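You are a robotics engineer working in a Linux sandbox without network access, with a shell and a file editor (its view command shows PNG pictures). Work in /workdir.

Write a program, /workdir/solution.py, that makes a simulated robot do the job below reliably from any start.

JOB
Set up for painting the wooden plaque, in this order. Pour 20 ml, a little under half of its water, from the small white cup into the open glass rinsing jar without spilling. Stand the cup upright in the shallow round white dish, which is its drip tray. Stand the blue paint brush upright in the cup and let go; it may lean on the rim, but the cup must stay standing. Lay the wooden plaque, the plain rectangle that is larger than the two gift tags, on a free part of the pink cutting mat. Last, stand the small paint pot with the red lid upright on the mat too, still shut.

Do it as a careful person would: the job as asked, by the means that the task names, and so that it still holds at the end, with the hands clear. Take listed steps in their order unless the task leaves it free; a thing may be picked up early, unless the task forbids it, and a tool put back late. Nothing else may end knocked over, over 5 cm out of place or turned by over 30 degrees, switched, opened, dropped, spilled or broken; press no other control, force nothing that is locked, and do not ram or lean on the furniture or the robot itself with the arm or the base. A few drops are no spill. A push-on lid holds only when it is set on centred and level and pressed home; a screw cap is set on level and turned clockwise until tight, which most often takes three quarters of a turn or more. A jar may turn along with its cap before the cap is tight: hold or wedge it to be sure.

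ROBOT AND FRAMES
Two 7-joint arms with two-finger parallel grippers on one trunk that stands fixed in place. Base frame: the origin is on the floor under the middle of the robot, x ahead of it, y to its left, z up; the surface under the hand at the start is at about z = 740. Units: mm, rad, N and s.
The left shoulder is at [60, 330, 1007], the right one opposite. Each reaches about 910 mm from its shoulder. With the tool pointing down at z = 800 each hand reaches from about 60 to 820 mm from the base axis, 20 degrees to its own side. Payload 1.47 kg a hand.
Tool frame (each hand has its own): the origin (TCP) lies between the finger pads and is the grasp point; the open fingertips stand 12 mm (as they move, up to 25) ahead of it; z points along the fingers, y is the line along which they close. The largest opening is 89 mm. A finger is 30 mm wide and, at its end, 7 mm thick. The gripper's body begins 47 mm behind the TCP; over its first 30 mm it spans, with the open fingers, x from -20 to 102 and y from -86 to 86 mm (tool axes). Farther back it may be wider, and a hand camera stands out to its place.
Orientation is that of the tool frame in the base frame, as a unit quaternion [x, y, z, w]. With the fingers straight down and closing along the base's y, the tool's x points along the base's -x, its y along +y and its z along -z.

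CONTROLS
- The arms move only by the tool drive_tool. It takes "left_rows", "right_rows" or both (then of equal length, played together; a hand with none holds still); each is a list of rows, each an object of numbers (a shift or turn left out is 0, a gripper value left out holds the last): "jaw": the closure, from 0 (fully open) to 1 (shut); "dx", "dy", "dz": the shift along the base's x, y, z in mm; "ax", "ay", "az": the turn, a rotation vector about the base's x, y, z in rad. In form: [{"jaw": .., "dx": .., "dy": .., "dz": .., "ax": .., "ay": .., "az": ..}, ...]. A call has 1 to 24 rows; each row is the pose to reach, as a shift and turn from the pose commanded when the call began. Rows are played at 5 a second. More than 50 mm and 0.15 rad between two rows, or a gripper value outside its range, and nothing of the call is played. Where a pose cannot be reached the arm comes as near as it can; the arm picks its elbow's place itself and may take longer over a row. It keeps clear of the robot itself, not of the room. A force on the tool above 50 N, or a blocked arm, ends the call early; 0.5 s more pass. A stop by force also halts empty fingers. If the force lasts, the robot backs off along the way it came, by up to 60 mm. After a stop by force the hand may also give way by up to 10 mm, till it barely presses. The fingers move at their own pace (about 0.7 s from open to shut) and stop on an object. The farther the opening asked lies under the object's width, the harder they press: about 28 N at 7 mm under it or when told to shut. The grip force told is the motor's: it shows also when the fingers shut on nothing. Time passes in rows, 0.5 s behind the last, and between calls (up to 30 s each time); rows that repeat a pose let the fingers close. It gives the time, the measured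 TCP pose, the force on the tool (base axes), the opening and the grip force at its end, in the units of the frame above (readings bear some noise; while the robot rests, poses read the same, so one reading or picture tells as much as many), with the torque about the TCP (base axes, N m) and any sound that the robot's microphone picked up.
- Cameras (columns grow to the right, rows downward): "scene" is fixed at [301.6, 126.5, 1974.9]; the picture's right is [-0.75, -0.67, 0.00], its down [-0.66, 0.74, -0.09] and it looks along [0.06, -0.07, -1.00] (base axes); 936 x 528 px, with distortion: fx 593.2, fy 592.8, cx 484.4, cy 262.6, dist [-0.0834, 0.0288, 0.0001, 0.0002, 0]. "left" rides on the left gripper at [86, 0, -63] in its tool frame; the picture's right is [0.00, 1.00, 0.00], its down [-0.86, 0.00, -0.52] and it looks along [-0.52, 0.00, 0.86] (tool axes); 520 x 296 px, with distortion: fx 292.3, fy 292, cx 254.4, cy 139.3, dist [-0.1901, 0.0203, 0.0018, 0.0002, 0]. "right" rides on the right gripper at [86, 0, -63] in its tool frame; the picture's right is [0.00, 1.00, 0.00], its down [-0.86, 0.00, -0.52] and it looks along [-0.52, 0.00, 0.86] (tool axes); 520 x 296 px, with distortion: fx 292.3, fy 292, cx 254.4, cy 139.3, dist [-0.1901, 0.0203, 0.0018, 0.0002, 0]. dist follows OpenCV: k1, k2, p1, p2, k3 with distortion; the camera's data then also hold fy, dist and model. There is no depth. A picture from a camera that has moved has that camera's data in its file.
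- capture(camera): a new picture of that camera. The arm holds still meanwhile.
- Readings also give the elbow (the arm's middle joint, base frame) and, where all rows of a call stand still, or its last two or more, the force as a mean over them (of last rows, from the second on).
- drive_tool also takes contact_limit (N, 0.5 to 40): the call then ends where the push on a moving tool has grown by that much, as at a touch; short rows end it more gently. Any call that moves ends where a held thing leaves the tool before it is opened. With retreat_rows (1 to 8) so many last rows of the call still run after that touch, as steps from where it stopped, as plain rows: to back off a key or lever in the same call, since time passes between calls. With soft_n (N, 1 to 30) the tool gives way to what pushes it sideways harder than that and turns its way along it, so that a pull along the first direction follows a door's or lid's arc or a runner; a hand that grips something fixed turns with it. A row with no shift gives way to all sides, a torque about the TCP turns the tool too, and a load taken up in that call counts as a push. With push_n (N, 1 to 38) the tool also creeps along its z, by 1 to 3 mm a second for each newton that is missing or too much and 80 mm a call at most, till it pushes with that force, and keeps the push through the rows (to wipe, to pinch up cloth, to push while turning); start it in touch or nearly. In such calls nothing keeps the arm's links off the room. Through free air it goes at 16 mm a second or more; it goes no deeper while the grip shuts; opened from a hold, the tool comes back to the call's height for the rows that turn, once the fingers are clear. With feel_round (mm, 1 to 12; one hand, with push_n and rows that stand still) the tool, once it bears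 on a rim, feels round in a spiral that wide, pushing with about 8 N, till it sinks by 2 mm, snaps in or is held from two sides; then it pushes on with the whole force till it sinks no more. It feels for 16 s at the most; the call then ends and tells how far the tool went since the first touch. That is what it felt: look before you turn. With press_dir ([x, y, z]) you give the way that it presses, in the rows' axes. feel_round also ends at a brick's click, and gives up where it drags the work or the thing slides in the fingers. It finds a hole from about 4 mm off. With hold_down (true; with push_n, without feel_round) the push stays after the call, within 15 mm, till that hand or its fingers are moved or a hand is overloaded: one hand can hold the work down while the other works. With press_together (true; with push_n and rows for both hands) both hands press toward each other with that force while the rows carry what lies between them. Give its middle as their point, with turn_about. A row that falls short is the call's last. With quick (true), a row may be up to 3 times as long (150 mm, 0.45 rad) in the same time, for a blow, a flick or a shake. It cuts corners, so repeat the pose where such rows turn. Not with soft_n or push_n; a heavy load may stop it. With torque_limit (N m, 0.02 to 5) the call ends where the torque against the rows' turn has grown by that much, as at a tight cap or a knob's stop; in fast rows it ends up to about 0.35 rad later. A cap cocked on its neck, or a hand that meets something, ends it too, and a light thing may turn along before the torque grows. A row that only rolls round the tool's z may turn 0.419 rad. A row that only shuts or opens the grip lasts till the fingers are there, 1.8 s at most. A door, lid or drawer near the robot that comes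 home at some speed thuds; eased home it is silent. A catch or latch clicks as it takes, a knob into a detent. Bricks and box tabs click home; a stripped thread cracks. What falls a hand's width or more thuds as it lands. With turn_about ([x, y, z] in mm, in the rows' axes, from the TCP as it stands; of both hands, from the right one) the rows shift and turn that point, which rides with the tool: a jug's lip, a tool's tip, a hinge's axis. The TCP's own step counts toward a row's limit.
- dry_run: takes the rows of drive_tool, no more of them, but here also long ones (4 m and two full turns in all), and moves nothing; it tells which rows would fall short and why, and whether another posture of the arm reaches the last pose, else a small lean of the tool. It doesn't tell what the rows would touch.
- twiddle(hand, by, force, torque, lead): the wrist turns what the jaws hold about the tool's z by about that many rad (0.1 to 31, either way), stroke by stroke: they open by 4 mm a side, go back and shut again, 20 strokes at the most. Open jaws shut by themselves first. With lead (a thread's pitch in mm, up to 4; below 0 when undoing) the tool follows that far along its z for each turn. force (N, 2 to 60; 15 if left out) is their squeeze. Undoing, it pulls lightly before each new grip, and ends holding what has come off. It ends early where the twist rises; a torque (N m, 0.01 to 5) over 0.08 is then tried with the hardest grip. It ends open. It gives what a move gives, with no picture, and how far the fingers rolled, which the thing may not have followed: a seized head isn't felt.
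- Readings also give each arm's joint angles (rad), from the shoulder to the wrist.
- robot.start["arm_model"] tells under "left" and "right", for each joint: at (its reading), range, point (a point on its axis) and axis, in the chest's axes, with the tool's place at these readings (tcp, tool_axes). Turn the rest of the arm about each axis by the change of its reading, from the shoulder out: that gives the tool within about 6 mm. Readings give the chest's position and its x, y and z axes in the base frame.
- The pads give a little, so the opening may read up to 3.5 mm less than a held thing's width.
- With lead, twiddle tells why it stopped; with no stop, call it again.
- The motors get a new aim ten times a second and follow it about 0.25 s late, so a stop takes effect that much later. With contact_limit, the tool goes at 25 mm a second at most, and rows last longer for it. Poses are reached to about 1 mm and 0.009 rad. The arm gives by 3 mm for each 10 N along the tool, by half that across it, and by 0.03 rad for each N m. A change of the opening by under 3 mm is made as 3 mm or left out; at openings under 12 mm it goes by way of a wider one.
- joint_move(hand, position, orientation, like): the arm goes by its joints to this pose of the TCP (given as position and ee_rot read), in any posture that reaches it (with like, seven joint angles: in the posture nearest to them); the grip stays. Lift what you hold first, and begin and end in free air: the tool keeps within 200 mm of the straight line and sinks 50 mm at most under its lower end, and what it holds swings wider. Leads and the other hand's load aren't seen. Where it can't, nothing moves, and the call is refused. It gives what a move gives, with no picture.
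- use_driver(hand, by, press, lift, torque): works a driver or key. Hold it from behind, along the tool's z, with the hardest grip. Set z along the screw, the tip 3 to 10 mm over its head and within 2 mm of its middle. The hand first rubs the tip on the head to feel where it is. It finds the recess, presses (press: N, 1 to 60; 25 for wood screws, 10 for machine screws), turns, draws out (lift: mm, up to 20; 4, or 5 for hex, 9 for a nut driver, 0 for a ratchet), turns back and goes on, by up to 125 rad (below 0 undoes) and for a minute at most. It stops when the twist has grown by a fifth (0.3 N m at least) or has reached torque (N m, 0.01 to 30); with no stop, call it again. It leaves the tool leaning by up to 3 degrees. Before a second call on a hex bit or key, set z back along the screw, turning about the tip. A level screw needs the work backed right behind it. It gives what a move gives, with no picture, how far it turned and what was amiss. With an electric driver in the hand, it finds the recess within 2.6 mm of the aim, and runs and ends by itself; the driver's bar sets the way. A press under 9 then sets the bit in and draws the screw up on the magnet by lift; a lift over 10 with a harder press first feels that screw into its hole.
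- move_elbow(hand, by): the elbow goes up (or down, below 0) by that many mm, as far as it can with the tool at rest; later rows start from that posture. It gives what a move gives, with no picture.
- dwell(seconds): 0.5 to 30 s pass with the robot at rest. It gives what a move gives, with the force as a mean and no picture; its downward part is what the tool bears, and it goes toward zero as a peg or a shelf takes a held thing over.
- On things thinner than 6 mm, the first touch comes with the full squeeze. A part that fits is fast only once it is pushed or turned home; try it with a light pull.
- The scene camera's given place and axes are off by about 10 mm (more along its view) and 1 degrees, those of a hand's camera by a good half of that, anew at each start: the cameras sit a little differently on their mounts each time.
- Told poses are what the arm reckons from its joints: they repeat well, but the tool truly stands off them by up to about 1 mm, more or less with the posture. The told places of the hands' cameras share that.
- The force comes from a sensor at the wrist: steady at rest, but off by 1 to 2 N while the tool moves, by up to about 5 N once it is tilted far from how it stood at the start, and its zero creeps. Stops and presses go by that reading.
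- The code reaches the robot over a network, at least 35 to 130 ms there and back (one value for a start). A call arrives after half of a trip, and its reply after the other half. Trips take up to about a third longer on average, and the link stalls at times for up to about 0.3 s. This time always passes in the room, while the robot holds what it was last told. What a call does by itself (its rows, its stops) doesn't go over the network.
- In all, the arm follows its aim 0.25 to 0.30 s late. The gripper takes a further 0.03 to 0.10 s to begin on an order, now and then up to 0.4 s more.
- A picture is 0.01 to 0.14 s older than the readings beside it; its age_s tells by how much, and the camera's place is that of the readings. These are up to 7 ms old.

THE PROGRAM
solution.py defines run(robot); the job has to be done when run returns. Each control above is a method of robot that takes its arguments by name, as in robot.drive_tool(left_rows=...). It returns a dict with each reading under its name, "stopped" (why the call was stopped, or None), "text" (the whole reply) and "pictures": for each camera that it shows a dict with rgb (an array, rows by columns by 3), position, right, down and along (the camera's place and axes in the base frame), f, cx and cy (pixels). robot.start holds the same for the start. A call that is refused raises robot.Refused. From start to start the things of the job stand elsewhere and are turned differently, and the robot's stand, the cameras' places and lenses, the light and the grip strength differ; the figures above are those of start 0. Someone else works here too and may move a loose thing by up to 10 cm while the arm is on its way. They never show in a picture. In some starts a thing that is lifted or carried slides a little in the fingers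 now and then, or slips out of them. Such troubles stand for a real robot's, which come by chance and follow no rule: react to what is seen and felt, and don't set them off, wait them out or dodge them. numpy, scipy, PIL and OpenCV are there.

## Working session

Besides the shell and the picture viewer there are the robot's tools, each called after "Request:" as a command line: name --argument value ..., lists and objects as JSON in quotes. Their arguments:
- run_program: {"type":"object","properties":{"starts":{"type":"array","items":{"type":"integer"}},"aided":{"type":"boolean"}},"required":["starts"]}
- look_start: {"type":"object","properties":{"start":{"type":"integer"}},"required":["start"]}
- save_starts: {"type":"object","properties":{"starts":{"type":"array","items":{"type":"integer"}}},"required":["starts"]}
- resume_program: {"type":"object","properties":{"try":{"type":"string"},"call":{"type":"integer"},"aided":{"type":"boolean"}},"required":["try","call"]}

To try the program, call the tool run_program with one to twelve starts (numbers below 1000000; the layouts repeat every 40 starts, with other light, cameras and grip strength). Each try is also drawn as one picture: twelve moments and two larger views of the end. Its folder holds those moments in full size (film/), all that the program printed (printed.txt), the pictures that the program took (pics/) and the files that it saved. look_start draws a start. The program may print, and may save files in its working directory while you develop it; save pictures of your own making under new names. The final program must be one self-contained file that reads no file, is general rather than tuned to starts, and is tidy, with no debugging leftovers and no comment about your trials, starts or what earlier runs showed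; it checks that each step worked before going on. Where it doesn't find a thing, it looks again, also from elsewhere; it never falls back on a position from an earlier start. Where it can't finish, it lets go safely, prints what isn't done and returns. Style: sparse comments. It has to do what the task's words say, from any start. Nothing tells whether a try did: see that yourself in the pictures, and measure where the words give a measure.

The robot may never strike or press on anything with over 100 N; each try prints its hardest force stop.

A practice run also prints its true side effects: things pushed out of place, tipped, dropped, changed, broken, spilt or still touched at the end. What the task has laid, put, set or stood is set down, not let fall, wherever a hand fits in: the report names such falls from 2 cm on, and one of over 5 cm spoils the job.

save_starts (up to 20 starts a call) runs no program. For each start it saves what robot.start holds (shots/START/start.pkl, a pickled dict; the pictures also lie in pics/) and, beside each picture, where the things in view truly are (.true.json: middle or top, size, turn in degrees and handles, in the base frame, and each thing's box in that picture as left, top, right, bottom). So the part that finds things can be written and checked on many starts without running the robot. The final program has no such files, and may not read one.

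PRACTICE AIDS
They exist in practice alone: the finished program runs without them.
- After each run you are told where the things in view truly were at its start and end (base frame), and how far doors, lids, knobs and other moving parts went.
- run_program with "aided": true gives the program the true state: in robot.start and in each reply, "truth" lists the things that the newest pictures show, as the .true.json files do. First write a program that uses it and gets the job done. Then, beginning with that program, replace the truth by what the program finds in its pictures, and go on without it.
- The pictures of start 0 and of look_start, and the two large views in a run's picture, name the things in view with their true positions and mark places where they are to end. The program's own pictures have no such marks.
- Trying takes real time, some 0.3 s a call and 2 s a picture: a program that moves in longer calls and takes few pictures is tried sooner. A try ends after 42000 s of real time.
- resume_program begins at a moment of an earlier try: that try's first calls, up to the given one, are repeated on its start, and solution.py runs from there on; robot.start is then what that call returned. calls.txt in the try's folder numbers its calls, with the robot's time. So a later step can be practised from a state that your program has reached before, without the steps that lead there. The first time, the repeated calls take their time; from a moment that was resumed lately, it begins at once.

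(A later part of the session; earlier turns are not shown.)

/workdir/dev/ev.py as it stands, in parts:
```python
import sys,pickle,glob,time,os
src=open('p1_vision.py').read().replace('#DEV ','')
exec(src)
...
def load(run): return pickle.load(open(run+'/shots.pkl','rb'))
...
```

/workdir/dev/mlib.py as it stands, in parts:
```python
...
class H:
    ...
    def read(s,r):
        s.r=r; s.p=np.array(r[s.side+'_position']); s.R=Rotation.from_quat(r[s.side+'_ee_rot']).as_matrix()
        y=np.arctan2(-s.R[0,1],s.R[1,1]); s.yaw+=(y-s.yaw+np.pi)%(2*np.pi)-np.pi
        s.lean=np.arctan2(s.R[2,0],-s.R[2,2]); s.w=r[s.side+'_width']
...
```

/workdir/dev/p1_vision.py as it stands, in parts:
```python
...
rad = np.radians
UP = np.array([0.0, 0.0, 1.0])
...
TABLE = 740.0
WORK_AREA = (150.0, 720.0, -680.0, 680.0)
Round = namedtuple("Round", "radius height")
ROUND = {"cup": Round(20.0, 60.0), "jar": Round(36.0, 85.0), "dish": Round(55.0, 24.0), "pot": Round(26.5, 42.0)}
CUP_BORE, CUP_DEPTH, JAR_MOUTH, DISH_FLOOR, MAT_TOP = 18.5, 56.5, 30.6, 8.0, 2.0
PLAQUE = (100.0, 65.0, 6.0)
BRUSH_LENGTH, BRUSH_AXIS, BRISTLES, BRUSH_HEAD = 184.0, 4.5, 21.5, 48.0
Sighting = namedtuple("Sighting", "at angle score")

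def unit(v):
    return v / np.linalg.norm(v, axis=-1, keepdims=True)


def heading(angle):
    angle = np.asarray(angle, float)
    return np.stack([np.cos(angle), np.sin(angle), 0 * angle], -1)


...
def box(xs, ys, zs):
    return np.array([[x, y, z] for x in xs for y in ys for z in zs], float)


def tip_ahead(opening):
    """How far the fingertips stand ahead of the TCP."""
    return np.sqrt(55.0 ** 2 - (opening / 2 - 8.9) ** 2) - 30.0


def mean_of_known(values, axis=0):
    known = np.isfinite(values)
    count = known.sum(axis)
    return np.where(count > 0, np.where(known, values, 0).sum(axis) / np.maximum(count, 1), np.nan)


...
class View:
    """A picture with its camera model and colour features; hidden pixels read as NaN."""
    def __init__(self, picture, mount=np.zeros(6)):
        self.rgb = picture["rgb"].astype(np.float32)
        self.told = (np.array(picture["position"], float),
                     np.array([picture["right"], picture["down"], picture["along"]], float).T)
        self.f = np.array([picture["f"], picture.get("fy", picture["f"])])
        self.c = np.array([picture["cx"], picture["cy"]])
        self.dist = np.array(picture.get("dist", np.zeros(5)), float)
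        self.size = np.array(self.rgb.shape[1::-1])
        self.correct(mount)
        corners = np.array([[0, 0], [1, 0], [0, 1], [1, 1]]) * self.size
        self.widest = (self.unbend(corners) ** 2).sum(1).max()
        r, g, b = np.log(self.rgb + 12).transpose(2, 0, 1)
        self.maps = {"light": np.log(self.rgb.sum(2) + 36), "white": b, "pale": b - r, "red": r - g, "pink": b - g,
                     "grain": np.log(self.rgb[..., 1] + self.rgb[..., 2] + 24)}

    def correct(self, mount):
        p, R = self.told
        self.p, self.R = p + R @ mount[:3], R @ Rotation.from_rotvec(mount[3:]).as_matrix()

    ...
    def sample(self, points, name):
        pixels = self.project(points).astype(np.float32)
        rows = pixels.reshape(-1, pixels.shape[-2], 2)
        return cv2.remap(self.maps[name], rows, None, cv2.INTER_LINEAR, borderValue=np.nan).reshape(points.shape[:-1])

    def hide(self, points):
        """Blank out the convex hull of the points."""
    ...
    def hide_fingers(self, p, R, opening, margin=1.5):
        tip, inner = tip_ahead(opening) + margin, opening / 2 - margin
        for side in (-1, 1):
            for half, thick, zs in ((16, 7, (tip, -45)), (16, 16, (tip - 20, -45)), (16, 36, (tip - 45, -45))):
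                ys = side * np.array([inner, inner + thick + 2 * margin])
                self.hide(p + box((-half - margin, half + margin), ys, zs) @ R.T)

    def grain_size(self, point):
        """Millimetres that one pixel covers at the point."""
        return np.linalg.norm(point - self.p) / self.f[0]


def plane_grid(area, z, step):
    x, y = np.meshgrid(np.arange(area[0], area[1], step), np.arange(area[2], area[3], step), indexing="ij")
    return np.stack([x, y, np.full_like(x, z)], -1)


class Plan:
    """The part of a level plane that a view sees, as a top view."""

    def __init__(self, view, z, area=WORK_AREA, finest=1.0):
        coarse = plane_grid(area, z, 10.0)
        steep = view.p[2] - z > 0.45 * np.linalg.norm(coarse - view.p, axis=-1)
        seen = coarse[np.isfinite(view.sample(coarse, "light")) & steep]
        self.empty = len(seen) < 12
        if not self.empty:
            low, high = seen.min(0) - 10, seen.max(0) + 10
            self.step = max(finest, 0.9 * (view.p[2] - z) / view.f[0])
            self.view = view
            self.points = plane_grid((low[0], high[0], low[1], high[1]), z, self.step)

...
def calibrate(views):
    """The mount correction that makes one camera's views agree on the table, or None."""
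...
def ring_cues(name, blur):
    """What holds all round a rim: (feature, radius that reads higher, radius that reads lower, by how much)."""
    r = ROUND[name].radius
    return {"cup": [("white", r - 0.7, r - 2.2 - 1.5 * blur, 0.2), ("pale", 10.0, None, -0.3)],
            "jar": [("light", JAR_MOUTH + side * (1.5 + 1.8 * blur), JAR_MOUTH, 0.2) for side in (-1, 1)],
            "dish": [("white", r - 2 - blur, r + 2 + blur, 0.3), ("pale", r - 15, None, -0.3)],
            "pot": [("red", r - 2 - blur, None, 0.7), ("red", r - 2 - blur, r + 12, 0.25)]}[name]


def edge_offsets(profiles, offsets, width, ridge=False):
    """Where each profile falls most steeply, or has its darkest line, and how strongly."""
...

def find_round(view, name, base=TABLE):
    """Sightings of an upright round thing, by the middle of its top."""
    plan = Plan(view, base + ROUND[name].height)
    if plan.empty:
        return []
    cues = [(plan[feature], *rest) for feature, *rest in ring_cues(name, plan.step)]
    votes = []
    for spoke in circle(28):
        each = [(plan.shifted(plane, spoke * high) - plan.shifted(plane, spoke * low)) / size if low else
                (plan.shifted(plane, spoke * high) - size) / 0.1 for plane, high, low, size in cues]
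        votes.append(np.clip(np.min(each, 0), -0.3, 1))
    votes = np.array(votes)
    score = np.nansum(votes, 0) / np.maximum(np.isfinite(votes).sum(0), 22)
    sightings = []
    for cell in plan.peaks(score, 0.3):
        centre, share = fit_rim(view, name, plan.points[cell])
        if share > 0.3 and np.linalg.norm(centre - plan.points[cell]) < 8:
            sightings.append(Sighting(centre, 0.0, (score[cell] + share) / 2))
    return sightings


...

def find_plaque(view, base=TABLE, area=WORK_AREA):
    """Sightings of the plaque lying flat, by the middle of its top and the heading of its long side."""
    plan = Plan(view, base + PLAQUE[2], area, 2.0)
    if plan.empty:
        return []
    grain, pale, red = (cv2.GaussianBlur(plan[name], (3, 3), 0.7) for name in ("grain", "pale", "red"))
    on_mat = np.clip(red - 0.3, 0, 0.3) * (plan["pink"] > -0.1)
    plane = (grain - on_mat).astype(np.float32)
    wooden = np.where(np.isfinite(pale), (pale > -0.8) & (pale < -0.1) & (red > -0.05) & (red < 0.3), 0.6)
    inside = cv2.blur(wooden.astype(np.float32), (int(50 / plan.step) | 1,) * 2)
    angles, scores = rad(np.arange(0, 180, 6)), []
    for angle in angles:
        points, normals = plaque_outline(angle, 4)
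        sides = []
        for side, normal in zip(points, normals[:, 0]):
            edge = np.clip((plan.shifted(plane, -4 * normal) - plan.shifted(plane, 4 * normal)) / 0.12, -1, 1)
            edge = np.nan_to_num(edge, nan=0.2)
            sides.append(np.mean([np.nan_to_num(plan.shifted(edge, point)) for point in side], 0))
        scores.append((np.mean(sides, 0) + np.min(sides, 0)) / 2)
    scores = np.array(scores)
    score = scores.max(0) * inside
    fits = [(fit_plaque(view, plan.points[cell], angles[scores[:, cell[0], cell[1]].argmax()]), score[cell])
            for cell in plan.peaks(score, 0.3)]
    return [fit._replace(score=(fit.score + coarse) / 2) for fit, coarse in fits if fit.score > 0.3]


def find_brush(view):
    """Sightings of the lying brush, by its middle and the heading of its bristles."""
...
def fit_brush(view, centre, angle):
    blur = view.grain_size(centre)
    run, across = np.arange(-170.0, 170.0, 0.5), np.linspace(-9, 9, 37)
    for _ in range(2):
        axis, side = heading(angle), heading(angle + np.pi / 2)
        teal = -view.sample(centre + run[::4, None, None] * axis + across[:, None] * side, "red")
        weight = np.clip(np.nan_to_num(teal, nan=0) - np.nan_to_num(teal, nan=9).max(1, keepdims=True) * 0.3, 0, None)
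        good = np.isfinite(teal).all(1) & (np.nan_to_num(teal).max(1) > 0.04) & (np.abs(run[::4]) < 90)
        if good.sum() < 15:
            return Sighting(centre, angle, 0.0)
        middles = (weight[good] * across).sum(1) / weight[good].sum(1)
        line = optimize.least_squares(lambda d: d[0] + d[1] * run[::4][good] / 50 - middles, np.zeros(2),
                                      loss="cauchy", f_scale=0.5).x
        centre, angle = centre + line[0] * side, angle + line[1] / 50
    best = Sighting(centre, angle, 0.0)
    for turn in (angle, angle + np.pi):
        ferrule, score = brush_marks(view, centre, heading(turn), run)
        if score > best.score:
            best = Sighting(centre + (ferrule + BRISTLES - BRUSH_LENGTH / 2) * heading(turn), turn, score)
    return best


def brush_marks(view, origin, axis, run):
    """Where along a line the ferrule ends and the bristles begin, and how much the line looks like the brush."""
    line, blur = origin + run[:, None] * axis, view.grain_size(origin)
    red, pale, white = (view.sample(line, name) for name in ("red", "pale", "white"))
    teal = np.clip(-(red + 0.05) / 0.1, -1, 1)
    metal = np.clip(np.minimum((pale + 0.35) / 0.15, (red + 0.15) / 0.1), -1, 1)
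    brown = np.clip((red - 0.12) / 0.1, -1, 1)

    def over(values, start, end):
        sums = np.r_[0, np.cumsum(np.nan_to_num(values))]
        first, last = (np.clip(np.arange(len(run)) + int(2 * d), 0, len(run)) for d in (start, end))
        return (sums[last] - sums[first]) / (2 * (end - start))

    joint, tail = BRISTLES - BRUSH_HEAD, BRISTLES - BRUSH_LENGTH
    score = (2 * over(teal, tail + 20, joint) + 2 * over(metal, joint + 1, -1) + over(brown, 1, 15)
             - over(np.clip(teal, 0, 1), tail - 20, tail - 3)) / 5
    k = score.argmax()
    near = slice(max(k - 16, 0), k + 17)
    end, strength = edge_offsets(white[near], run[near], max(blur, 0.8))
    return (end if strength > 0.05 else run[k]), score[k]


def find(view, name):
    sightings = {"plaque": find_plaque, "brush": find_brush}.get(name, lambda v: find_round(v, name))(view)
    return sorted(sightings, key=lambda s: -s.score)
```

View /tmp/a.png

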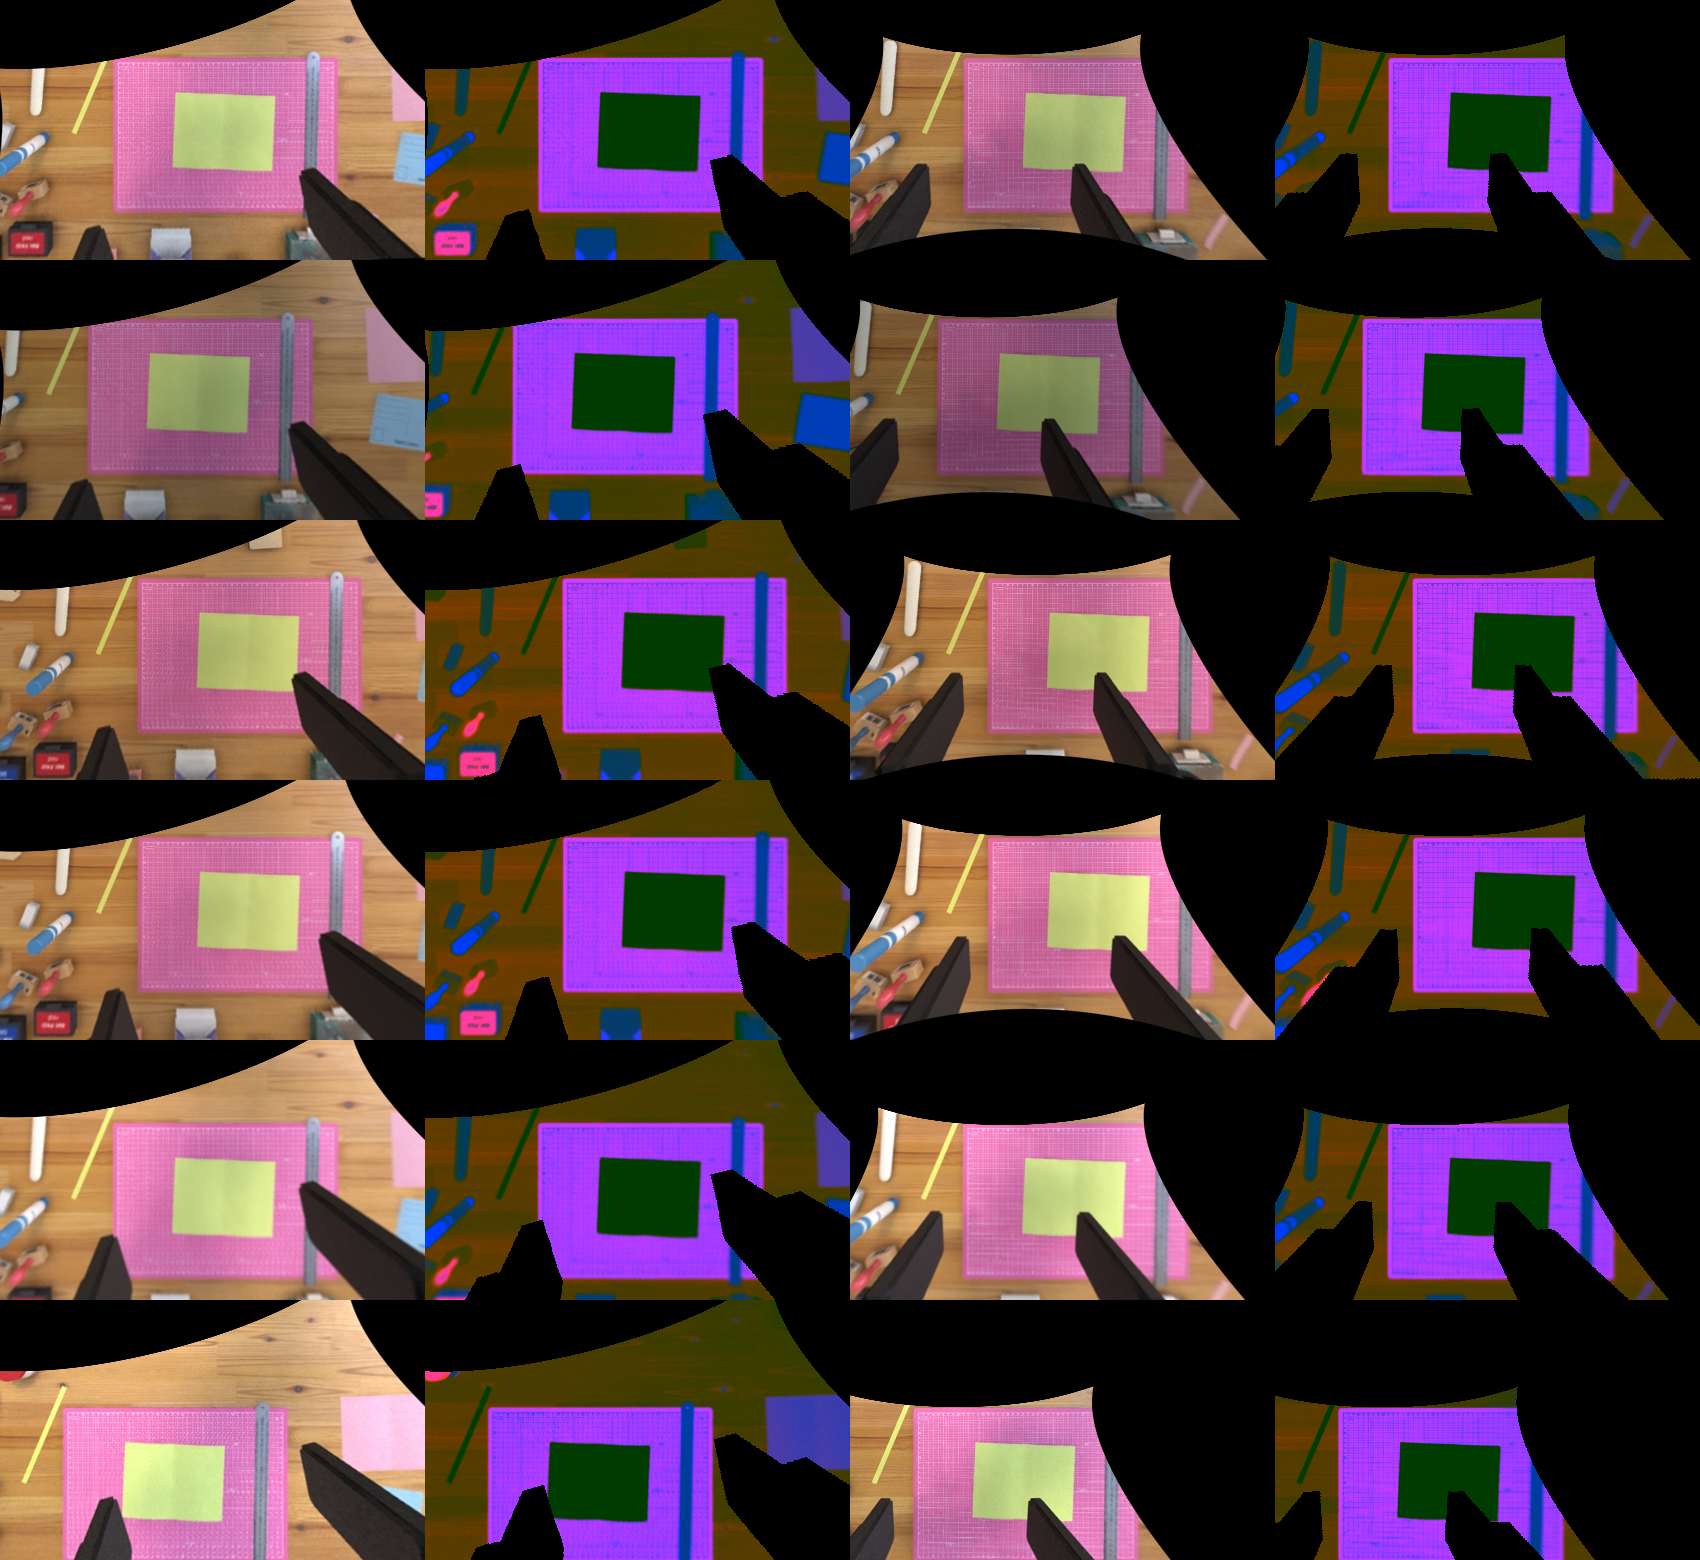

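```bash
cd /workdir/dev; python - <<'E'
s=open('p1_vision.py').read()
# cup rim has to be brighter than the table
s=s.replace('''        self.maps = {"light": np.log(self.rgb.sum(2) + 36), "white": b, "pale": b - r, "red": r - g, "pink": b - g,
                     "grain": np.log(self.rgb[..., 1] + self.rgb[..., 2] + 24)}''','''        wood = b[(b - r < -0.4) & (b < g)]
        self.maps = {"light": np.log(self.rgb.sum(2) + 36), "white": b - np.median(wood if wood.size else b),
                     "pale": b - r, "red": r - g, "pink": b - g, "grain": np.log(self.rgb[..., 1:].sum(2) + 24)}''')
s=s.replace('''    return {"cup": [("white", r - 0.7, r - 2.2 - 1.5 * blur, 0.2), ("pale", 10.0, None, -0.3)],''','''    return {"cup": [("white", r - 0.7, r - 2.2 - 1.5 * blur, 0.2), ("white", r - 0.7, None, 0.1),
                    ("pale", 10.0, None, -0.3)],''')
s=s.replace('''    brown = np.clip((red - 0.12) / 0.1, -1, 1)
''','''    brown = np.clip(np.minimum(red - 0.12, -white - 0.15) / 0.1, -1, 1)
''')
s=s.replace('''             - over(np.clip(teal, 0, 1), tail - 20, tail - 3)) / 5''','''             + over(brown, 1, 15) - over(np.clip(teal, 0, 1), tail - 20, tail - 3)) / 6''').replace(" + over(brown, 1, 15)\n             + over(brown, 1, 15)"," + 2 * over(brown, 1, 15)\n            ")
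open('p1_vision.py','w').write(s)
E
grep -n "over(brown" -A2 p1_vision.py; (python ev.py '../runs/008*' cup > /tmp/e1.txt &  python ev.py '../runs/008*' brush > /tmp/e2.txt; wait); cat /tmp/e1.txt /tmp/e2.txt; python - <<'E'
import pickle
s=pickle.load(open('/workdir/shots/0/start.pkl','rb'))
print([k for k in s]); print(s['chest position'],s['chest axes'])
import numpy as np
for k in range(0,20,3):
    s=pickle.load(open(f'/workdir/shots/{k}/start.pkl','rb')); print(s['left_position'],s['left_ee_rot'],s['right_position'],s['right_ee_rot'],s['arm_model']['left']['point'][0])
E
```

```text
410:    score = (2 * over(teal, tail + 20, joint) + 2 * over(metal, joint + 1, -1) + 2 * over(brown, 1, 15)
411-             - over(np.clip(teal, 0, 1), tail - 20, tail - 3)) / 6
412-    k = score.argmax()
== cup n 60 t 0.24 rms [0.75 0.73 0.  ] max [1.69 2.85 0.  ] near max [1.25 0.86 0.  ] rad 18.47 0.16
 score pct [0.43 0.88 0.97] low [((0.36), (s6, 8, jar)), ((0.36), (s6, 8, jar)), ((0.37), (s6, 8, jar))]
 false 20 [((0.67), (s2, 11, scene), [340.0, -180.0], 0), ((0.58), (s10, 11, scene), [471.0, -493.0], 0), ((0.56), (s2, 11, scene), [340.0, -164.0], 0), ((0.53), (s4, 11, scene), [-89.0, -410.0], 0), ((0.49), (s10, 11, scene), [469.0, -477.0], 0)]
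 miss 0 []
== brush n 55 t 0.07 rms [1.22 1.86 0.41] max [2.95 5.66 1.04] near max [2.88 5.66 0.66] rad  
 score pct [0.61 0.8  0.96] low [((0.33), (s6, 14, survey)), ((0.54), (s4, 7, cup_hover)), ((0.58), (s4, 3, survey))]
 false 7 [((0.46), (s2, 5, cup_level), [404.0, -575.0], -176), ((0.42), (s4, 4, survey), [348.0, -434.0], 103), ((0.42), (s11, 6, cup_level), [272.0, -577.0], -67), ((0.41), (s11, 5, cup_level), [274.0, -585.0], -68), ((0.38), (s10, 11, scene), [338.0, 445.0], -105)]
 miss 0 []
['stopped', 'text', 'time_s', 'left_position', 'left_ee_rot', 'left_ft_force', 'left_torque', 'left_width', 'left_grip_force', 'left_joint angles', 'left_elbow', 'right_position', 'right_ee_rot', 'right_ft_force', 'right_torque', 'right_width', 'right_grip_force', 'right_joint angles', 'right_elbow', 'chest position', 'chest axes', 'pictures', 'arm_model']
[-0.2, -0.1, 1007.0] [[1.0, -0.0002, 0.0], [0.0002, 1.0, 0.0], [0.0, 0.0, 1.0]]
[427.0, 178.4, 1060.7] [0.0, 1.0, 0.0, 0.0] [421.7, -190.3, 1083.2] [0.0, 1.0, 0.0, 0.0] [60.0, 330.0, 0.0]
[483.7, 95.3, 1145.3] [0.0, 1.0, 0.0, 0.0] [360.3, -290.2, 1092.0] [0.0, 1.0, 0.0, 0.0] [60.0, 330.0, 0.0]
[386.2, 66.0, 1136.2] [0.0, 1.0, 0.0, 0.0] [368.7, -279.6, 1081.5] [0.0, 1.0, 0.0, 0.0] [60.0, 330.0, 0.0]
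[370.3, 127.7, 1140.3] [0.0, 1.0, 0.0, 0.0] [357.6, -159.2, 1154.4] [0.0, 1.0, 0.001, 0.0] [60.0, 330.0, 0.0]
[349.9, 176.3, 1101.4] [0.0, 1.0, -0.001, 0.0] [357.8, -158.9, 1157.2] [0.0, 1.0, 0.0, 0.0] [60.0, 330.0, 0.0]
[351.6, 172.5, 1115.0] [0.001, 1.0, 0.0, 0.0] [372.4, -121.2, 1131.9] [0.0, 1.0, 0.0, 0.0] [60.0, 330.0, 0.0]
[349.9, 175.9, 1138.1] [0.0, 1.0, 0.0, 0.0] [351.6, -174.1, 1098.7] [0.0, 1.0, 0.0, 0.0] [60.0, 330.0, 0.0]
```

```bash
cd /workdir/dev; python - <<'E'
s=open('p1_vision.py').read()
s=s.replace('''        ferrule, score = brush_marks(view, centre, heading(turn), run)
        if score > best.score:
            best = Sighting(centre + (ferrule + BRISTLES - BRUSH_LENGTH / 2) * heading(turn), turn, score)''','''        ferrule, score = brush_marks(view, centre, heading(turn), run)
        if score > best.score:
            best = Sighting(centre + (ferrule[1] + BRISTLES - BRUSH_LENGTH / 2) * heading(turn), turn, score)''')
s=s.replace('''"""Where along a line the ferrule ends and the bristles begin, and how much the line looks like the brush."""''','''"""Where along a line the brush's ferrule begins and ends, and how much the line looks like the brush."""''')
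old=s[s.index("    k = score.argmax()\n    near = slice(max(k - 16"):s.index("def find(view, name)")]
new='''    ends = run[score.argmax()] + np.array([joint, 0.0])
    for k, profile in enumerate((-red, white)):
        near = np.abs(run - ends[k]) < 8
        if near.sum() > 16:
            edge, strength = edge_offsets(profile[near], run[near], max(blur, 0.8))
            ends[k] = edge if strength > 0.04 else ends[k]
    return ends, score.max()


'''
s=s.replace(old,new)
s=s[:s.index("def find(view, name)")]+'''def find(view, name, base=TABLE):
    """Sightings of a thing that rests at the given height, the best first."""
    if name == "brush":
        sightings = find_brush(view)
    else:
        sightings = find_plaque(view, base) if name == "plaque" else find_round(view, name, base)
    return sorted(sightings, key=lambda s: -s.score)
'''
s=s.replace("def find_plaque(view, base=TABLE, area=WORK_AREA):","def find_plaque(view, base):").replace("Plan(view, base + PLAQUE[2], area, 2.0)","Plan(view, base + PLAQUE[2], 2.0)").replace("def __init__(self, view, z, area=WORK_AREA, finest=1.0):\n        coarse = plane_grid(area, z, 10.0)","def __init__(self, view, z, finest=1.0):\n        coarse = plane_grid(WORK_AREA, z, 10.0)").replace("def find_round(view, name, base=TABLE):","def find_round(view, name, base):")
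s=s.replace("WORK_AREA = (150.0, 720.0, -680.0, 680.0)","WORK_AREA = (110.0, 860.0, -680.0, 720.0)")
s=s.replace('''def unit(v):''','''def unit(v):''')
open('p1_vision.py','w').write(s)
E
cat > p2_measure.py <<'E'


# ---------------------------------------------------------------- measuring

def water_depth(view, rim, axis, spokes):
    """How far below the rim the cup's wall turns cool in colour, where the water begins; None if unclear."""
    depths = np.arange(5.0, CUP_DEPTH - 3, 0.25)
    wall = rim + spokes[:, None] * CUP_BORE - depths[:, None] * axis
    sight = view.p - wall
    opening = wall + sight * (depths / (sight @ axis))[..., None]
    pale = np.where(np.linalg.norm(opening - rim, axis=-1) < CUP_BORE - 1, view.sample(wall, "pale"), np.nan)
    warmth = np.r_[0, -np.cumsum(np.nan_to_num(mean_of_known(np.diff(pale))))]
    depth, strength = edge_offsets(warmth, depths, 0.8)
    return float(depth) if strength > 0.012 else None


def fit_held_rim(view, R, rim, pitch):
    """The held cup's rim, searched for round a guess: its middle, the pitch of its axis in the tool, and the fit."""
    def frame(pitch):
        return R @ Rotation.from_rotvec([0, -pitch, 0]).as_matrix() @ np.diag([1.0, -1, -1])

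    guesses = rim + box(np.arange(-7, 7.1, 1), np.arange(-3, 3.1, 1), np.arange(-30, 9, 1.5)) @ frame(pitch).T
    spokes = circle(48) @ frame(pitch).T
    bright, dim = (view.sample(guesses[:, None] + spokes * r, "white") for r in (CUP_BORE + 0.8, CUP_BORE - 1.2))
    rim = guesses[np.nansum(np.clip(np.minimum(bright - dim, bright) / 0.3, -1, 1), 1).argmax()]
    for reach in (2.5, 1.5):
        spokes, offsets = circle(120) @ frame(pitch).T, np.linspace(-reach, reach, 41)
        found, strength = edge_offsets(-view.sample(rim + spokes[:, None] * (CUP_BORE + offsets)[:, None], "white"),
                                       offsets, 0.35)
        good = strength > 0.02
        if good.sum() < 30:
            return rim, pitch, 0.0
        rays = rim + spokes[good] * (CUP_BORE + found[good])[:, None] - view.p

        def misfit(x):
            axis = frame(x[3])[:, 2]
            hits = view.p + rays * ((x[:3] - view.p) @ axis / (rays @ axis))[:, None]
            return np.r_[np.linalg.norm(hits - x[:3], axis=1) - CUP_BORE, x[3] - pitch]

        fit = optimize.least_squares(misfit, np.r_[rim, pitch], loss="cauchy", f_scale=0.1, x_scale=[1, 1, 1, 0.02])
        rim, pitch = fit.x[:3], fit.x[3]
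    return rim, pitch, (np.abs(fit.fun) < 0.3).sum() / len(spokes)


def standing_brush(views, rim):
    """The axis of a brush that leans in the cup, as points from its foot up, and how well the views show it."""
    run = np.linspace(0, BRUSH_LENGTH, 24)[:, None]
    lines = np.array([rim - CUP_DEPTH * UP - way * foot + run * (way * np.sin(tilt) + UP * np.cos(tilt))
                      for way in circle(120) for foot in (12, 17) for tilt in rad(np.arange(20, 36, 1.5))])
    scores = [mean_of_known(np.clip(-view.sample(lines[:, 9:21], "red") / 0.15, -1, 1), 1) for view in views]
    score = np.nan_to_num(np.min(scores, 0), nan=-1)
    return lines[score.argmax()], score.max()


def bare_mat(view, points):
    red, pink = view.sample(points, "red"), view.sample(points, "pink")
    return (red > 0.33) & (pink > 0.15) & (pink > 0.35 * red)


def free_spots(view, outline, angles):
    """Places on the bare mat for an outline, as (middle, angle, margin all round)."""
    step, area = 2.0, (WORK_AREA[0], WORK_AREA[1] + 200, *WORK_AREA[2:])
    points = plane_grid(area, TABLE + MAT_TOP, step)
    bare = ndimage.binary_closing(bare_mat(view, points), iterations=2)
    room = ndimage.distance_transform_edt(bare) * step
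    cells = np.argwhere(room[::2, ::2] > np.linalg.norm(outline, axis=1).min()) * 2
    spots = []
    for angle in angles:
        turned = Rotation.from_rotvec(UP * angle).apply(outline)[:, :2] / step
        margins = ndimage.map_coordinates(room, (cells[:, None] + turned).transpose(2, 0, 1), order=1).min(1)
        spots += [(points[i, j], angle, margin) for (i, j), margin in zip(cells, margins) if margin > 4]
    return spots
E
cat > p3_motion.py <<'E'


# ---------------------------------------------------------------- moving

class Snag(Exception):
    """Something that keeps a step from going on."""


class Pose(namedtuple("Pose", "p yaw lean")):
    """A TCP pose. The camera is on the hand's front; a positive lean points the fingers to the front."""

    @property
    def R(self):
        return (Rotation.from_rotvec(UP * self.yaw).as_matrix() @ np.diag([-1.0, 1, -1])
                @ Rotation.from_rotvec([0, self.lean, 0]).as_matrix())

    @property
    def front(self):
        return -heading(self.yaw)

    def point(self, local):
        return self.p + np.asarray(local) @ self.R.T

    def local(self, point):
        return (point - self.p) @ self.R

    def shifted(self, by):
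        return self._replace(p=self.p + by)

    def at_height(self, z):
        return self.shifted(UP * (z - self.p[2]))


def holding(local, point, yaw, lean):
    """The pose that brings a point of the tool frame to a point of the room."""
    pose = Pose(np.zeros(3), yaw, lean)
    return pose.shifted(point - pose.point(local))


def between(start, goal, step, turn, pivot=np.zeros(3)):
    """Evenly spaced poses up to the goal, along which the pivot goes straight."""
    a, b = (np.r_[pose.point(pivot), pose.yaw, pose.lean] for pose in (start, goal))
    angle = np.hypot(*(b - a)[3:])
    count = int(max((np.linalg.norm((b - a)[:3]) + angle * np.linalg.norm(pivot)) / step, angle / turn)) + 1
    return [holding(pivot, q[:3], *q[3:]) for q in np.linspace(a, b, count + 1)[1:]]


def hand_shape(opening):
    """Points over the fingers, the gripper, its camera and the wrist, in the tool frame."""
    tip, half = tip_ahead(opening), opening / 2
    parts = [box((-15, 0, 15), (side * half, side * (half + thick)), [tip - back])
             for side in (-1, 1) for thick, back in ((7, 0), (11, 20), (22, 40), (36, 55))]
    parts.append(box((-20, 20), np.linspace(-1, 1, 7) * max(60, half + 42), (-47, -77)))
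    parts.append(box((60, 102), (-45, 0, 45), (-47, -85)))
    parts += [circle(12) * 52 + UP * z for z in (-90, -130, -170, -210, -250)]
    return np.concatenate(parts)


def clearance(points, posts):
    """The least gap between points and upright cylinders, given as rows of x, y, top and radius."""
    if not len(posts):
        return np.inf
    beside = np.linalg.norm(points[:, None, :2] - posts[:, :2], axis=-1) - posts[:, 3]
    return np.maximum(beside, points[:, None, 2] - posts[:, 2]).min()


Load = namedtuple("Load", "name shape width source")


class Hand:
    def __init__(self, robot, side):
        start = robot.start
        self.robot, self.side, self.sign = robot, side, 1 if side == "left" else -1
        self.pose, self.load, self.mount = Pose(np.zeros(3), 0.0, 0.0), None, None
        self.read(start)
        camera = View(start["pictures"][side])
        self.eye, self.gaze = (camera.p - self.pose.p) @ self.R, camera.R[:, 2] @ self.R
        self.shoulder = start["chest position"] + np.dot(start["arm_model"][side]["point"][0], start["chest axes"])
        self.rest = Pose(self.shoulder + [240, self.sign * 170, 80], self.sign * rad(30), 0.0)
        self.home = {"position": start[side + "_position"], "orientation": start[side + "_ee_rot"],
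                     "like": start[side + "_joint angles"]}

    def read(self, reply):
        self.R = Rotation.from_quat(reply[self.side + "_ee_rot"]).as_matrix()
        turn = np.arctan2(-self.R[0, 1], self.R[1, 1]) - self.pose.yaw
        self.pose = Pose(np.array(reply[self.side + "_position"], float), self.pose.yaw + wrapped(turn),
                         np.arctan2(self.R[2, 0], -self.R[2, 2]))
        self.opening = reply[self.side + "_width"]

    def rows(self, poses):
        rows, turn = [], np.zeros(3)
        for pose in poses:
            short = Rotation.from_matrix(pose.R @ self.R.T).as_rotvec()
            lap = 2 * np.pi * short / max(np.linalg.norm(short), 1e-9)
            turn = min((short + k * lap for k in (-1, 0, 1)), key=lambda v: np.linalg.norm(v - turn))
            rows.append(dict(zip(("dx", "dy", "dz", "ax", "ay", "az"), np.r_[pose.p - self.pose.p, turn].tolist())))
        return {self.side + "_rows": rows}

    def can_follow(self, poses):
        path = [pose for a, b in zip([self.pose, *poses], poses) for pose in between(a, b, 400, 0.9)]
        try:
            return "would fall short" not in self.robot.dry_run(**self.rows(path))["text"]
        except self.robot.Refused:
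            return False

    def follow(self, path, touch=None):
        """Play the poses. With a touch force, tells whether a touch ended them."""
        options = {"contact_limit": touch} if touch else {}
        for first in range(0, len(path), 24):
            part = path[first:first + 24]
            reply = self.robot.drive_tool(**self.rows(part), **options)
            self.pose = part[-1] if not reply["stopped"] else self.pose
            self.read(reply)
            if self.load and not self.grips(self.load.width):
                name, self.load = self.load.name, None
                raise Snag(f"the {name} slipped out of the fingers")
            if reply["stopped"]:
                if touch:
                    return True
                raise Snag(f"the {self.side} arm was stopped: {reply['stopped']}")
            if np.abs(self.pose.point(np.eye(3) * 100) - part[-1].point(np.eye(3) * 100)).max() > 7:
                raise Snag(f"the {self.side} arm fell short")
        return False

    def move(self, *goals, step=None, touch=None, pivot=np.zeros(3)):
        gentle = self.load and self.load.name == "cup"
        step, turn = step or (20 if gentle else 30 if self.load else 44), 0.08 if gentle else 0.13
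        path = [pose for a, b in zip([self.pose, *goals], goals) for pose in between(a, b, step, turn, pivot)]
        return self.follow(path, touch)

    def open_to(self, opening):
        jaw = float(np.clip(1 - opening / FULL_OPENING, 0, 1))
        self.read(self.robot.drive_tool(**{self.side + "_rows": [{"jaw": jaw}]}))

    def grips(self, width):
        return max(width - 6, 2) < self.opening < width + 4

    def unwind(self):
        """Back to the posture of the start."""
        self.pose = self.pose._replace(yaw=0.0)
        self.read(self.robot.joint_move(hand=self.side, **self.home))

    def view(self, masked=True):
        picture = self.robot.capture(camera=self.side)["pictures"][self.side]
        view = View(picture) if self.mount is None else View(picture, self.mount)
        if masked:
            view.hide_fingers(self.pose.p, self.R, self.opening, 9 if self.mount is None else 1.5)
            if self.load:
                view.hide(self.pose.point(self.load.shape))
        return view

    def looking(self, target, distance, yaw, lean):
        return holding(self.eye + self.gaze * distance, target, yaw, lean)

    def shape(self, opening=None):
        shape = hand_shape(opening or self.opening)
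        return np.concatenate([shape, self.load.shape]) if self.load else shape

    def strain(self, pose):
        """How awkward a yaw is: far from the middle of the wrist's range, or from the present one."""
        reach = pose.p - self.shoulder
        twist = self.sign * (pose.yaw - np.arctan2(reach[1], reach[0]))
        return 15 * max(abs(twist - np.pi) - 2.3, 0) + 2 * abs(twist - 1.6) + 3 * abs(pose.yaw - self.pose.yaw)

    def yaws(self, place, phase=0.0, period=rad(15)):
        """The yaws of a period that the wrist may manage at a place."""
        reach = place - self.shoulder
        middle = np.arctan2(reach[1], reach[0]) + self.sign * np.pi
        yaws = phase + period * np.arange(-60, 61)
        return yaws[np.abs(yaws - middle) < np.pi + 0.3]
E
cat > p4_task.py <<'E'


# ---------------------------------------------------------------- the job

class Job:
    def __init__(self, robot):
        self.robot = robot
        self.left, self.right = Hand(robot, "left"), Hand(robot, "right")
        self.leads = {name: [] for name in NAMES}
        self.base = dict.fromkeys(NAMES, TABLE)
        self.mat = self.handle = self.full = self.rim = None
        self.poured = 0.0

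    # Knowing where things are

    def note(self, view, names=NAMES):
        """Take in what a view shows; gives the things that it shows for sure."""
        sure = {}
        for name in names:
            if name not in self.held() and not (name == "brush" and self.handle is not None):
                sightings = find(view, name, self.base[name])
                if sightings and sightings[0].score > SURE[name] and view.grain_size(sightings[0].at) < 1.7:
                    sure[name], self.leads[name] = sightings[0], sightings[:1]
                elif not self.leads[name] or self.leads[name][0].score <= SURE[name]:
                    doubtful = [s._replace(score=min(s.score, SURE[name])) for s in sightings]
                    self.leads[name] = sorted(self.leads[name] + doubtful, key=lambda s: -s.score)
        return sure

    def held(self):
        return [hand.load.name for hand in (self.left, self.right) if hand.load]

    def posts(self, without=()):
        """The known things as upright cylinders."""
        posts = []
        for name, leads in self.leads.items():
            if leads and name not in (*without, *self.held()):
                at, angle, _ = leads[0]
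                if name in ROUND:
                    posts.append([*at, ROUND[name].radius])
                else:
                    runs, radius = ((-20, 20), 38) if name == "plaque" else (range(-85, 86, 17), 8)
                    posts += [[*(at + run * heading(angle)), radius] for run in runs]
        if self.handle is not None:
            posts += [[*point, 12] for point in self.handle]
        return np.array(posts)

    def survey(self, hand):
        """Look over the hand's side of the table from several sides, which also calibrates its camera."""
        self.free(hand)
        views = []
        for round_ in range(2):
            for x, y, distance, yaw, lean in SURVEY:
                target = np.array([x + 40 * round_, hand.sign * y, TABLE])
                pose = hand.looking(target, distance, hand.sign * rad(yaw), rad(lean))
                if hand.can_follow([pose]):
                    hand.move(pose)
                    views.append(hand.view())
            hand.mount = calibrate(views)
            if hand.mount is not None:
                break
        else:
            raise Snag(f"the {hand.side} camera's pictures don't agree")
        for view in views:
            view.correct(hand.mount)
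            self.note(view)

    def look(self, hand, target, distance, lean=None, keep_off=None):
        if lean is None:
            lean = hand.pose.lean if hand.load else rad(20)
        yaws = [hand.pose.yaw, *hand.yaws(target, period=rad(30))]
        if keep_off is not None:
            yaws = [yaw for yaw in yaws if abs(wrapped(yaw - keep_off)) > 1]
        self.travel(hand, self.choose(hand, [[hand.looking(target, distance, yaw, lean)] for yaw in yaws])[0])
        return hand.view()

    def locate(self, hand, name):
        """A fresh, close sighting: first where the thing was last seen, then all over the table."""
        for target, distance in self.places_to_look(hand, name):
            try:
                sure = self.note(self.look(hand, target, distance))
                if name in sure and (distance > CLOSE or np.linalg.norm((sure[name].at - target)[:2]) > 50):
                    sure = self.note(self.look(hand, sure[name].at, CLOSE))
            except OutOfReach:
                continue
            if name in sure:
                return sure[name]
        raise Snag(f"the {name} is nowhere to be seen")

    def places_to_look(self, hand, name):
        tried = []

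        def leads():
            for lead in self.leads[name][:4]:
                if all(np.linalg.norm(lead.at - at) > 40 for at in tried):
                    tried.append(lead.at)
                    yield from ((lead.at, distance) for distance in (CLOSE, FAR))

        yield from leads()
        self.leads[name] = []
        self.note(View(self.robot.capture(camera="scene")["pictures"]["scene"]), [name])
        yield from leads()
        last = tried[0] if tried else hand.pose.p
        for target in sorted(box((280, 520), range(-450, 451, 180), [TABLE]), key=lambda at: np.linalg.norm(at - last)):
            yield target, FAR
        yield from leads()

    # Getting about

    def route(self, hand, goal, without=()):
        """Up, across and down to the goal, as high as the known things and the load call for."""
        start, shape, posts = hand.pose, hand.shape(), self.posts(without)
        z = max(start.p[2], goal.p[2])
        if not hand.load and np.linalg.norm((goal.p - start.p)[:2]) > 60:
            z = max(z, CRUISE)
        while True:
            legs = [start.at_height(z), goal.at_height(z)]
            shapes = [pose.point(shape) for pose in between(*legs, 25, 0.25)]
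            if all(clearance(points, posts) > 12 and points[:, 2].min() > TABLE + 15 for points in shapes):
                return [pose for pose in legs if pose.p[2] > min(start.p[2], goal.p[2]) + 2 and
                        np.linalg.norm(pose.p - start.p) > 2 and np.linalg.norm(pose.p - goal.p) > 2] + [goal]
            z += 10

    def travel(self, hand, goal):
        hand.move(*self.route(hand, goal))

    def choose(self, hand, plans, costs=None, opening=None, without=(), shape=None):
        """Of several lists of poses, the one with most room and least strain that the arm can follow."""
        shape, posts = hand.shape(opening) if shape is None else shape, self.posts(without)
        ranked = []
        for k, plan in enumerate(plans):
            gap = min(clearance(pose.point(shape), posts) for pose in plan)
            if gap > 1:
                ranked.append((hand.strain(plan[0]) + 3 * max(25 - gap, 0) + (costs[k] if costs else 0), k))
        for _, k in sorted(ranked)[:30]:
            if hand.can_follow(self.route(hand, plans[k][0]) + plans[k][1:]):
                return plans[k]
        raise OutOfReach(f"the {hand.side} hand has no free way")

    def park(self, hand):
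        if np.linalg.norm(hand.pose.p - hand.rest.p) > 10:
            plans = [[hand.rest._replace(yaw=yaw)] for yaw in (hand.rest.yaw, *hand.yaws(hand.rest.p, period=rad(45)))]
            self.travel(hand, self.choose(hand, plans)[0])

    def free(self, hand):
        """Get the other hand out of this one's way."""
        self.park(self.left if hand is self.right else self.right)

    # Taking and leaving

    def grasps(self, hand, name, seen):
        """The poses in which a thing can be taken, each with a cost."""
        if name == "cup":
            return [(holding([0, 0, 6], seen.at - 26 * UP, yaw, CUP_LEAN), 0) for yaw in hand.yaws(seen.at)]
        if name == "pot":
            return [(Pose(seen.at - 10 * UP, yaw, 0.0), 0) for yaw in hand.yaws(seen.at)]
        foot = np.r_[seen.at[:2], self.base[name]]
        if name == "plaque":
            return [(Pose(foot + tip_ahead(OPENING[name]) * UP, yaw, 0.0), 0)
                    for yaw in hand.yaws(foot, seen.angle, np.pi)]
        return [(holding([-15, 0, tip_ahead(OPENING[name])], foot + along * heading(seen.angle), yaw, rad(lean)),
                 3 * abs(skew) + abs(lean - 30) + abs(along))
                for lean in (30, 20) for skew in (0, -7, 7, -14, 14) for along in (-2, -17, 13)
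                for yaw in hand.yaws(foot, seen.angle + np.pi + rad(skew), 2 * np.pi)]

    def hover_over(self, hand, name, seen):
        """Go above a grasp and see that the thing is still there; gives the grasp and the latest sighting."""
        for _ in range(4):
            grasps, costs = zip(*self.grasps(hand, name, seen))
            hover, grasp = self.choose(hand, [[g.shifted(HOVER[name] * UP), g] for g in grasps], costs,
                                       OPENING[name], (name, "dish") if self.base[name] > TABLE + 5 else (name,))
            self.travel(hand, hover)
            fresh = self.note(hand.view(), [name]).get(name)
            if fresh and np.linalg.norm(fresh.at - seen.at) < 8:
                turn = wrapped(2 * (fresh.angle - seen.angle)) / 2
                if abs(turn) < rad(6):
                    return grasp._replace(yaw=grasp.yaw + turn).shifted(fresh.at - seen.at), fresh
            seen = self.locate(hand, name)
        raise Snag(f"the {name} is not where it was seen")

    def take(self, hand, name, seen):
        """Shut the fingers on a thing, without lifting it."""
        grasp, seen = self.hover_over(hand, name, seen)
        hand.open_to(OPENING[name])
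        hand.move(grasp.at_height(hand.pose.p[2]))
        if name in ROUND:
            if hand.move(grasp, step=15, touch=4):
                raise Snag(f"the hand met something on its way to the {name}")
        else:
            if not hand.move(grasp.shifted(-5 * UP), step=15, touch=3) or hand.pose.p[2] > grasp.p[2] + 4:
                raise Snag(f"the fingertips did not find the table beside the {name}")
            hand.move(hand.pose.shifted(UP * (tip_ahead(WIDTH[name]) - tip_ahead(OPENING[name]) + 1)))
        hand.open_to(0)
        if not hand.grips(WIDTH[name]):
            raise Snag(f"the fingers missed the {name}")
        centre = seen.at - hand.R[:, 1] * hand.pose.local(seen.at)[1]
        shape = hand.pose.local(body(name, centre, hand.pose.yaw))
        hand.load = Load(name, shape, WIDTH[name], hand.pose)
        return centre

    def set_down(self, hand, pose, slack=15):
        """Lower the load till it rests, let go and draw back."""
        hand.move(pose.shifted(slack * UP))
        if not hand.move(pose.shifted(-7 * UP), step=4, touch=3):
            raise Snag(f"the {hand.load.name} did not come to rest")
        self.release(hand)

    def release(self, hand):
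        name, hand.load = hand.load.name, None
        hand.open_to(min(WIDTH[name] + 18, OPENING[name]))
        hand.move(hand.pose.shifted(60 * UP), step=20)

    def recover(self, hand):
        """Put any load back where it came from and get the hand clear."""
        if hand.load:
            name, source = hand.load.name, hand.load.source
            self.travel(hand, source.shifted(45 * UP))
            hand.move(source.shifted(-7 * UP), step=5, touch=3)
            self.release(hand)
        else:
            if hand.opening < 80:
                hand.open_to(hand.opening + 12)
            hand.move(hand.pose.at_height(max(hand.pose.p[2], CRUISE)), step=20)

    # The cup

    def read_level(self, hand, seen):
        """The depth of the water below the rim of the standing cup."""
        depths = []
        for lean in (0, 10, 5):
            view = self.look(hand, seen.at, 135, rad(lean))
            fresh = self.note(view, ["cup"]).get("cup")
            if fresh:
                away = fresh.at - view.p
                spokes = heading(np.arctan2(away[1], away[0]) + np.linspace(-0.65, 0.65, 60))
                depths.append(water_depth(view, fresh.at, UP, spokes))
            seen = fresh or self.locate(hand, "cup")
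            depths = [depth for depth in depths if depth]
            if len(depths) > 1 and abs(depths[-1] - depths[-2]) < 1.5:
                return np.mean(depths[-2:]), seen
        raise Snag("the water level in the cup is unclear")

    def lift_cup(self, hand, seen):
        self.rim = hand.pose.local(self.take(hand, "cup", seen))
        self.rim = hand.pose.local(hand.load.source.point(self.rim))


def run(robot):
    pass
E
```

```text
(no output)
```

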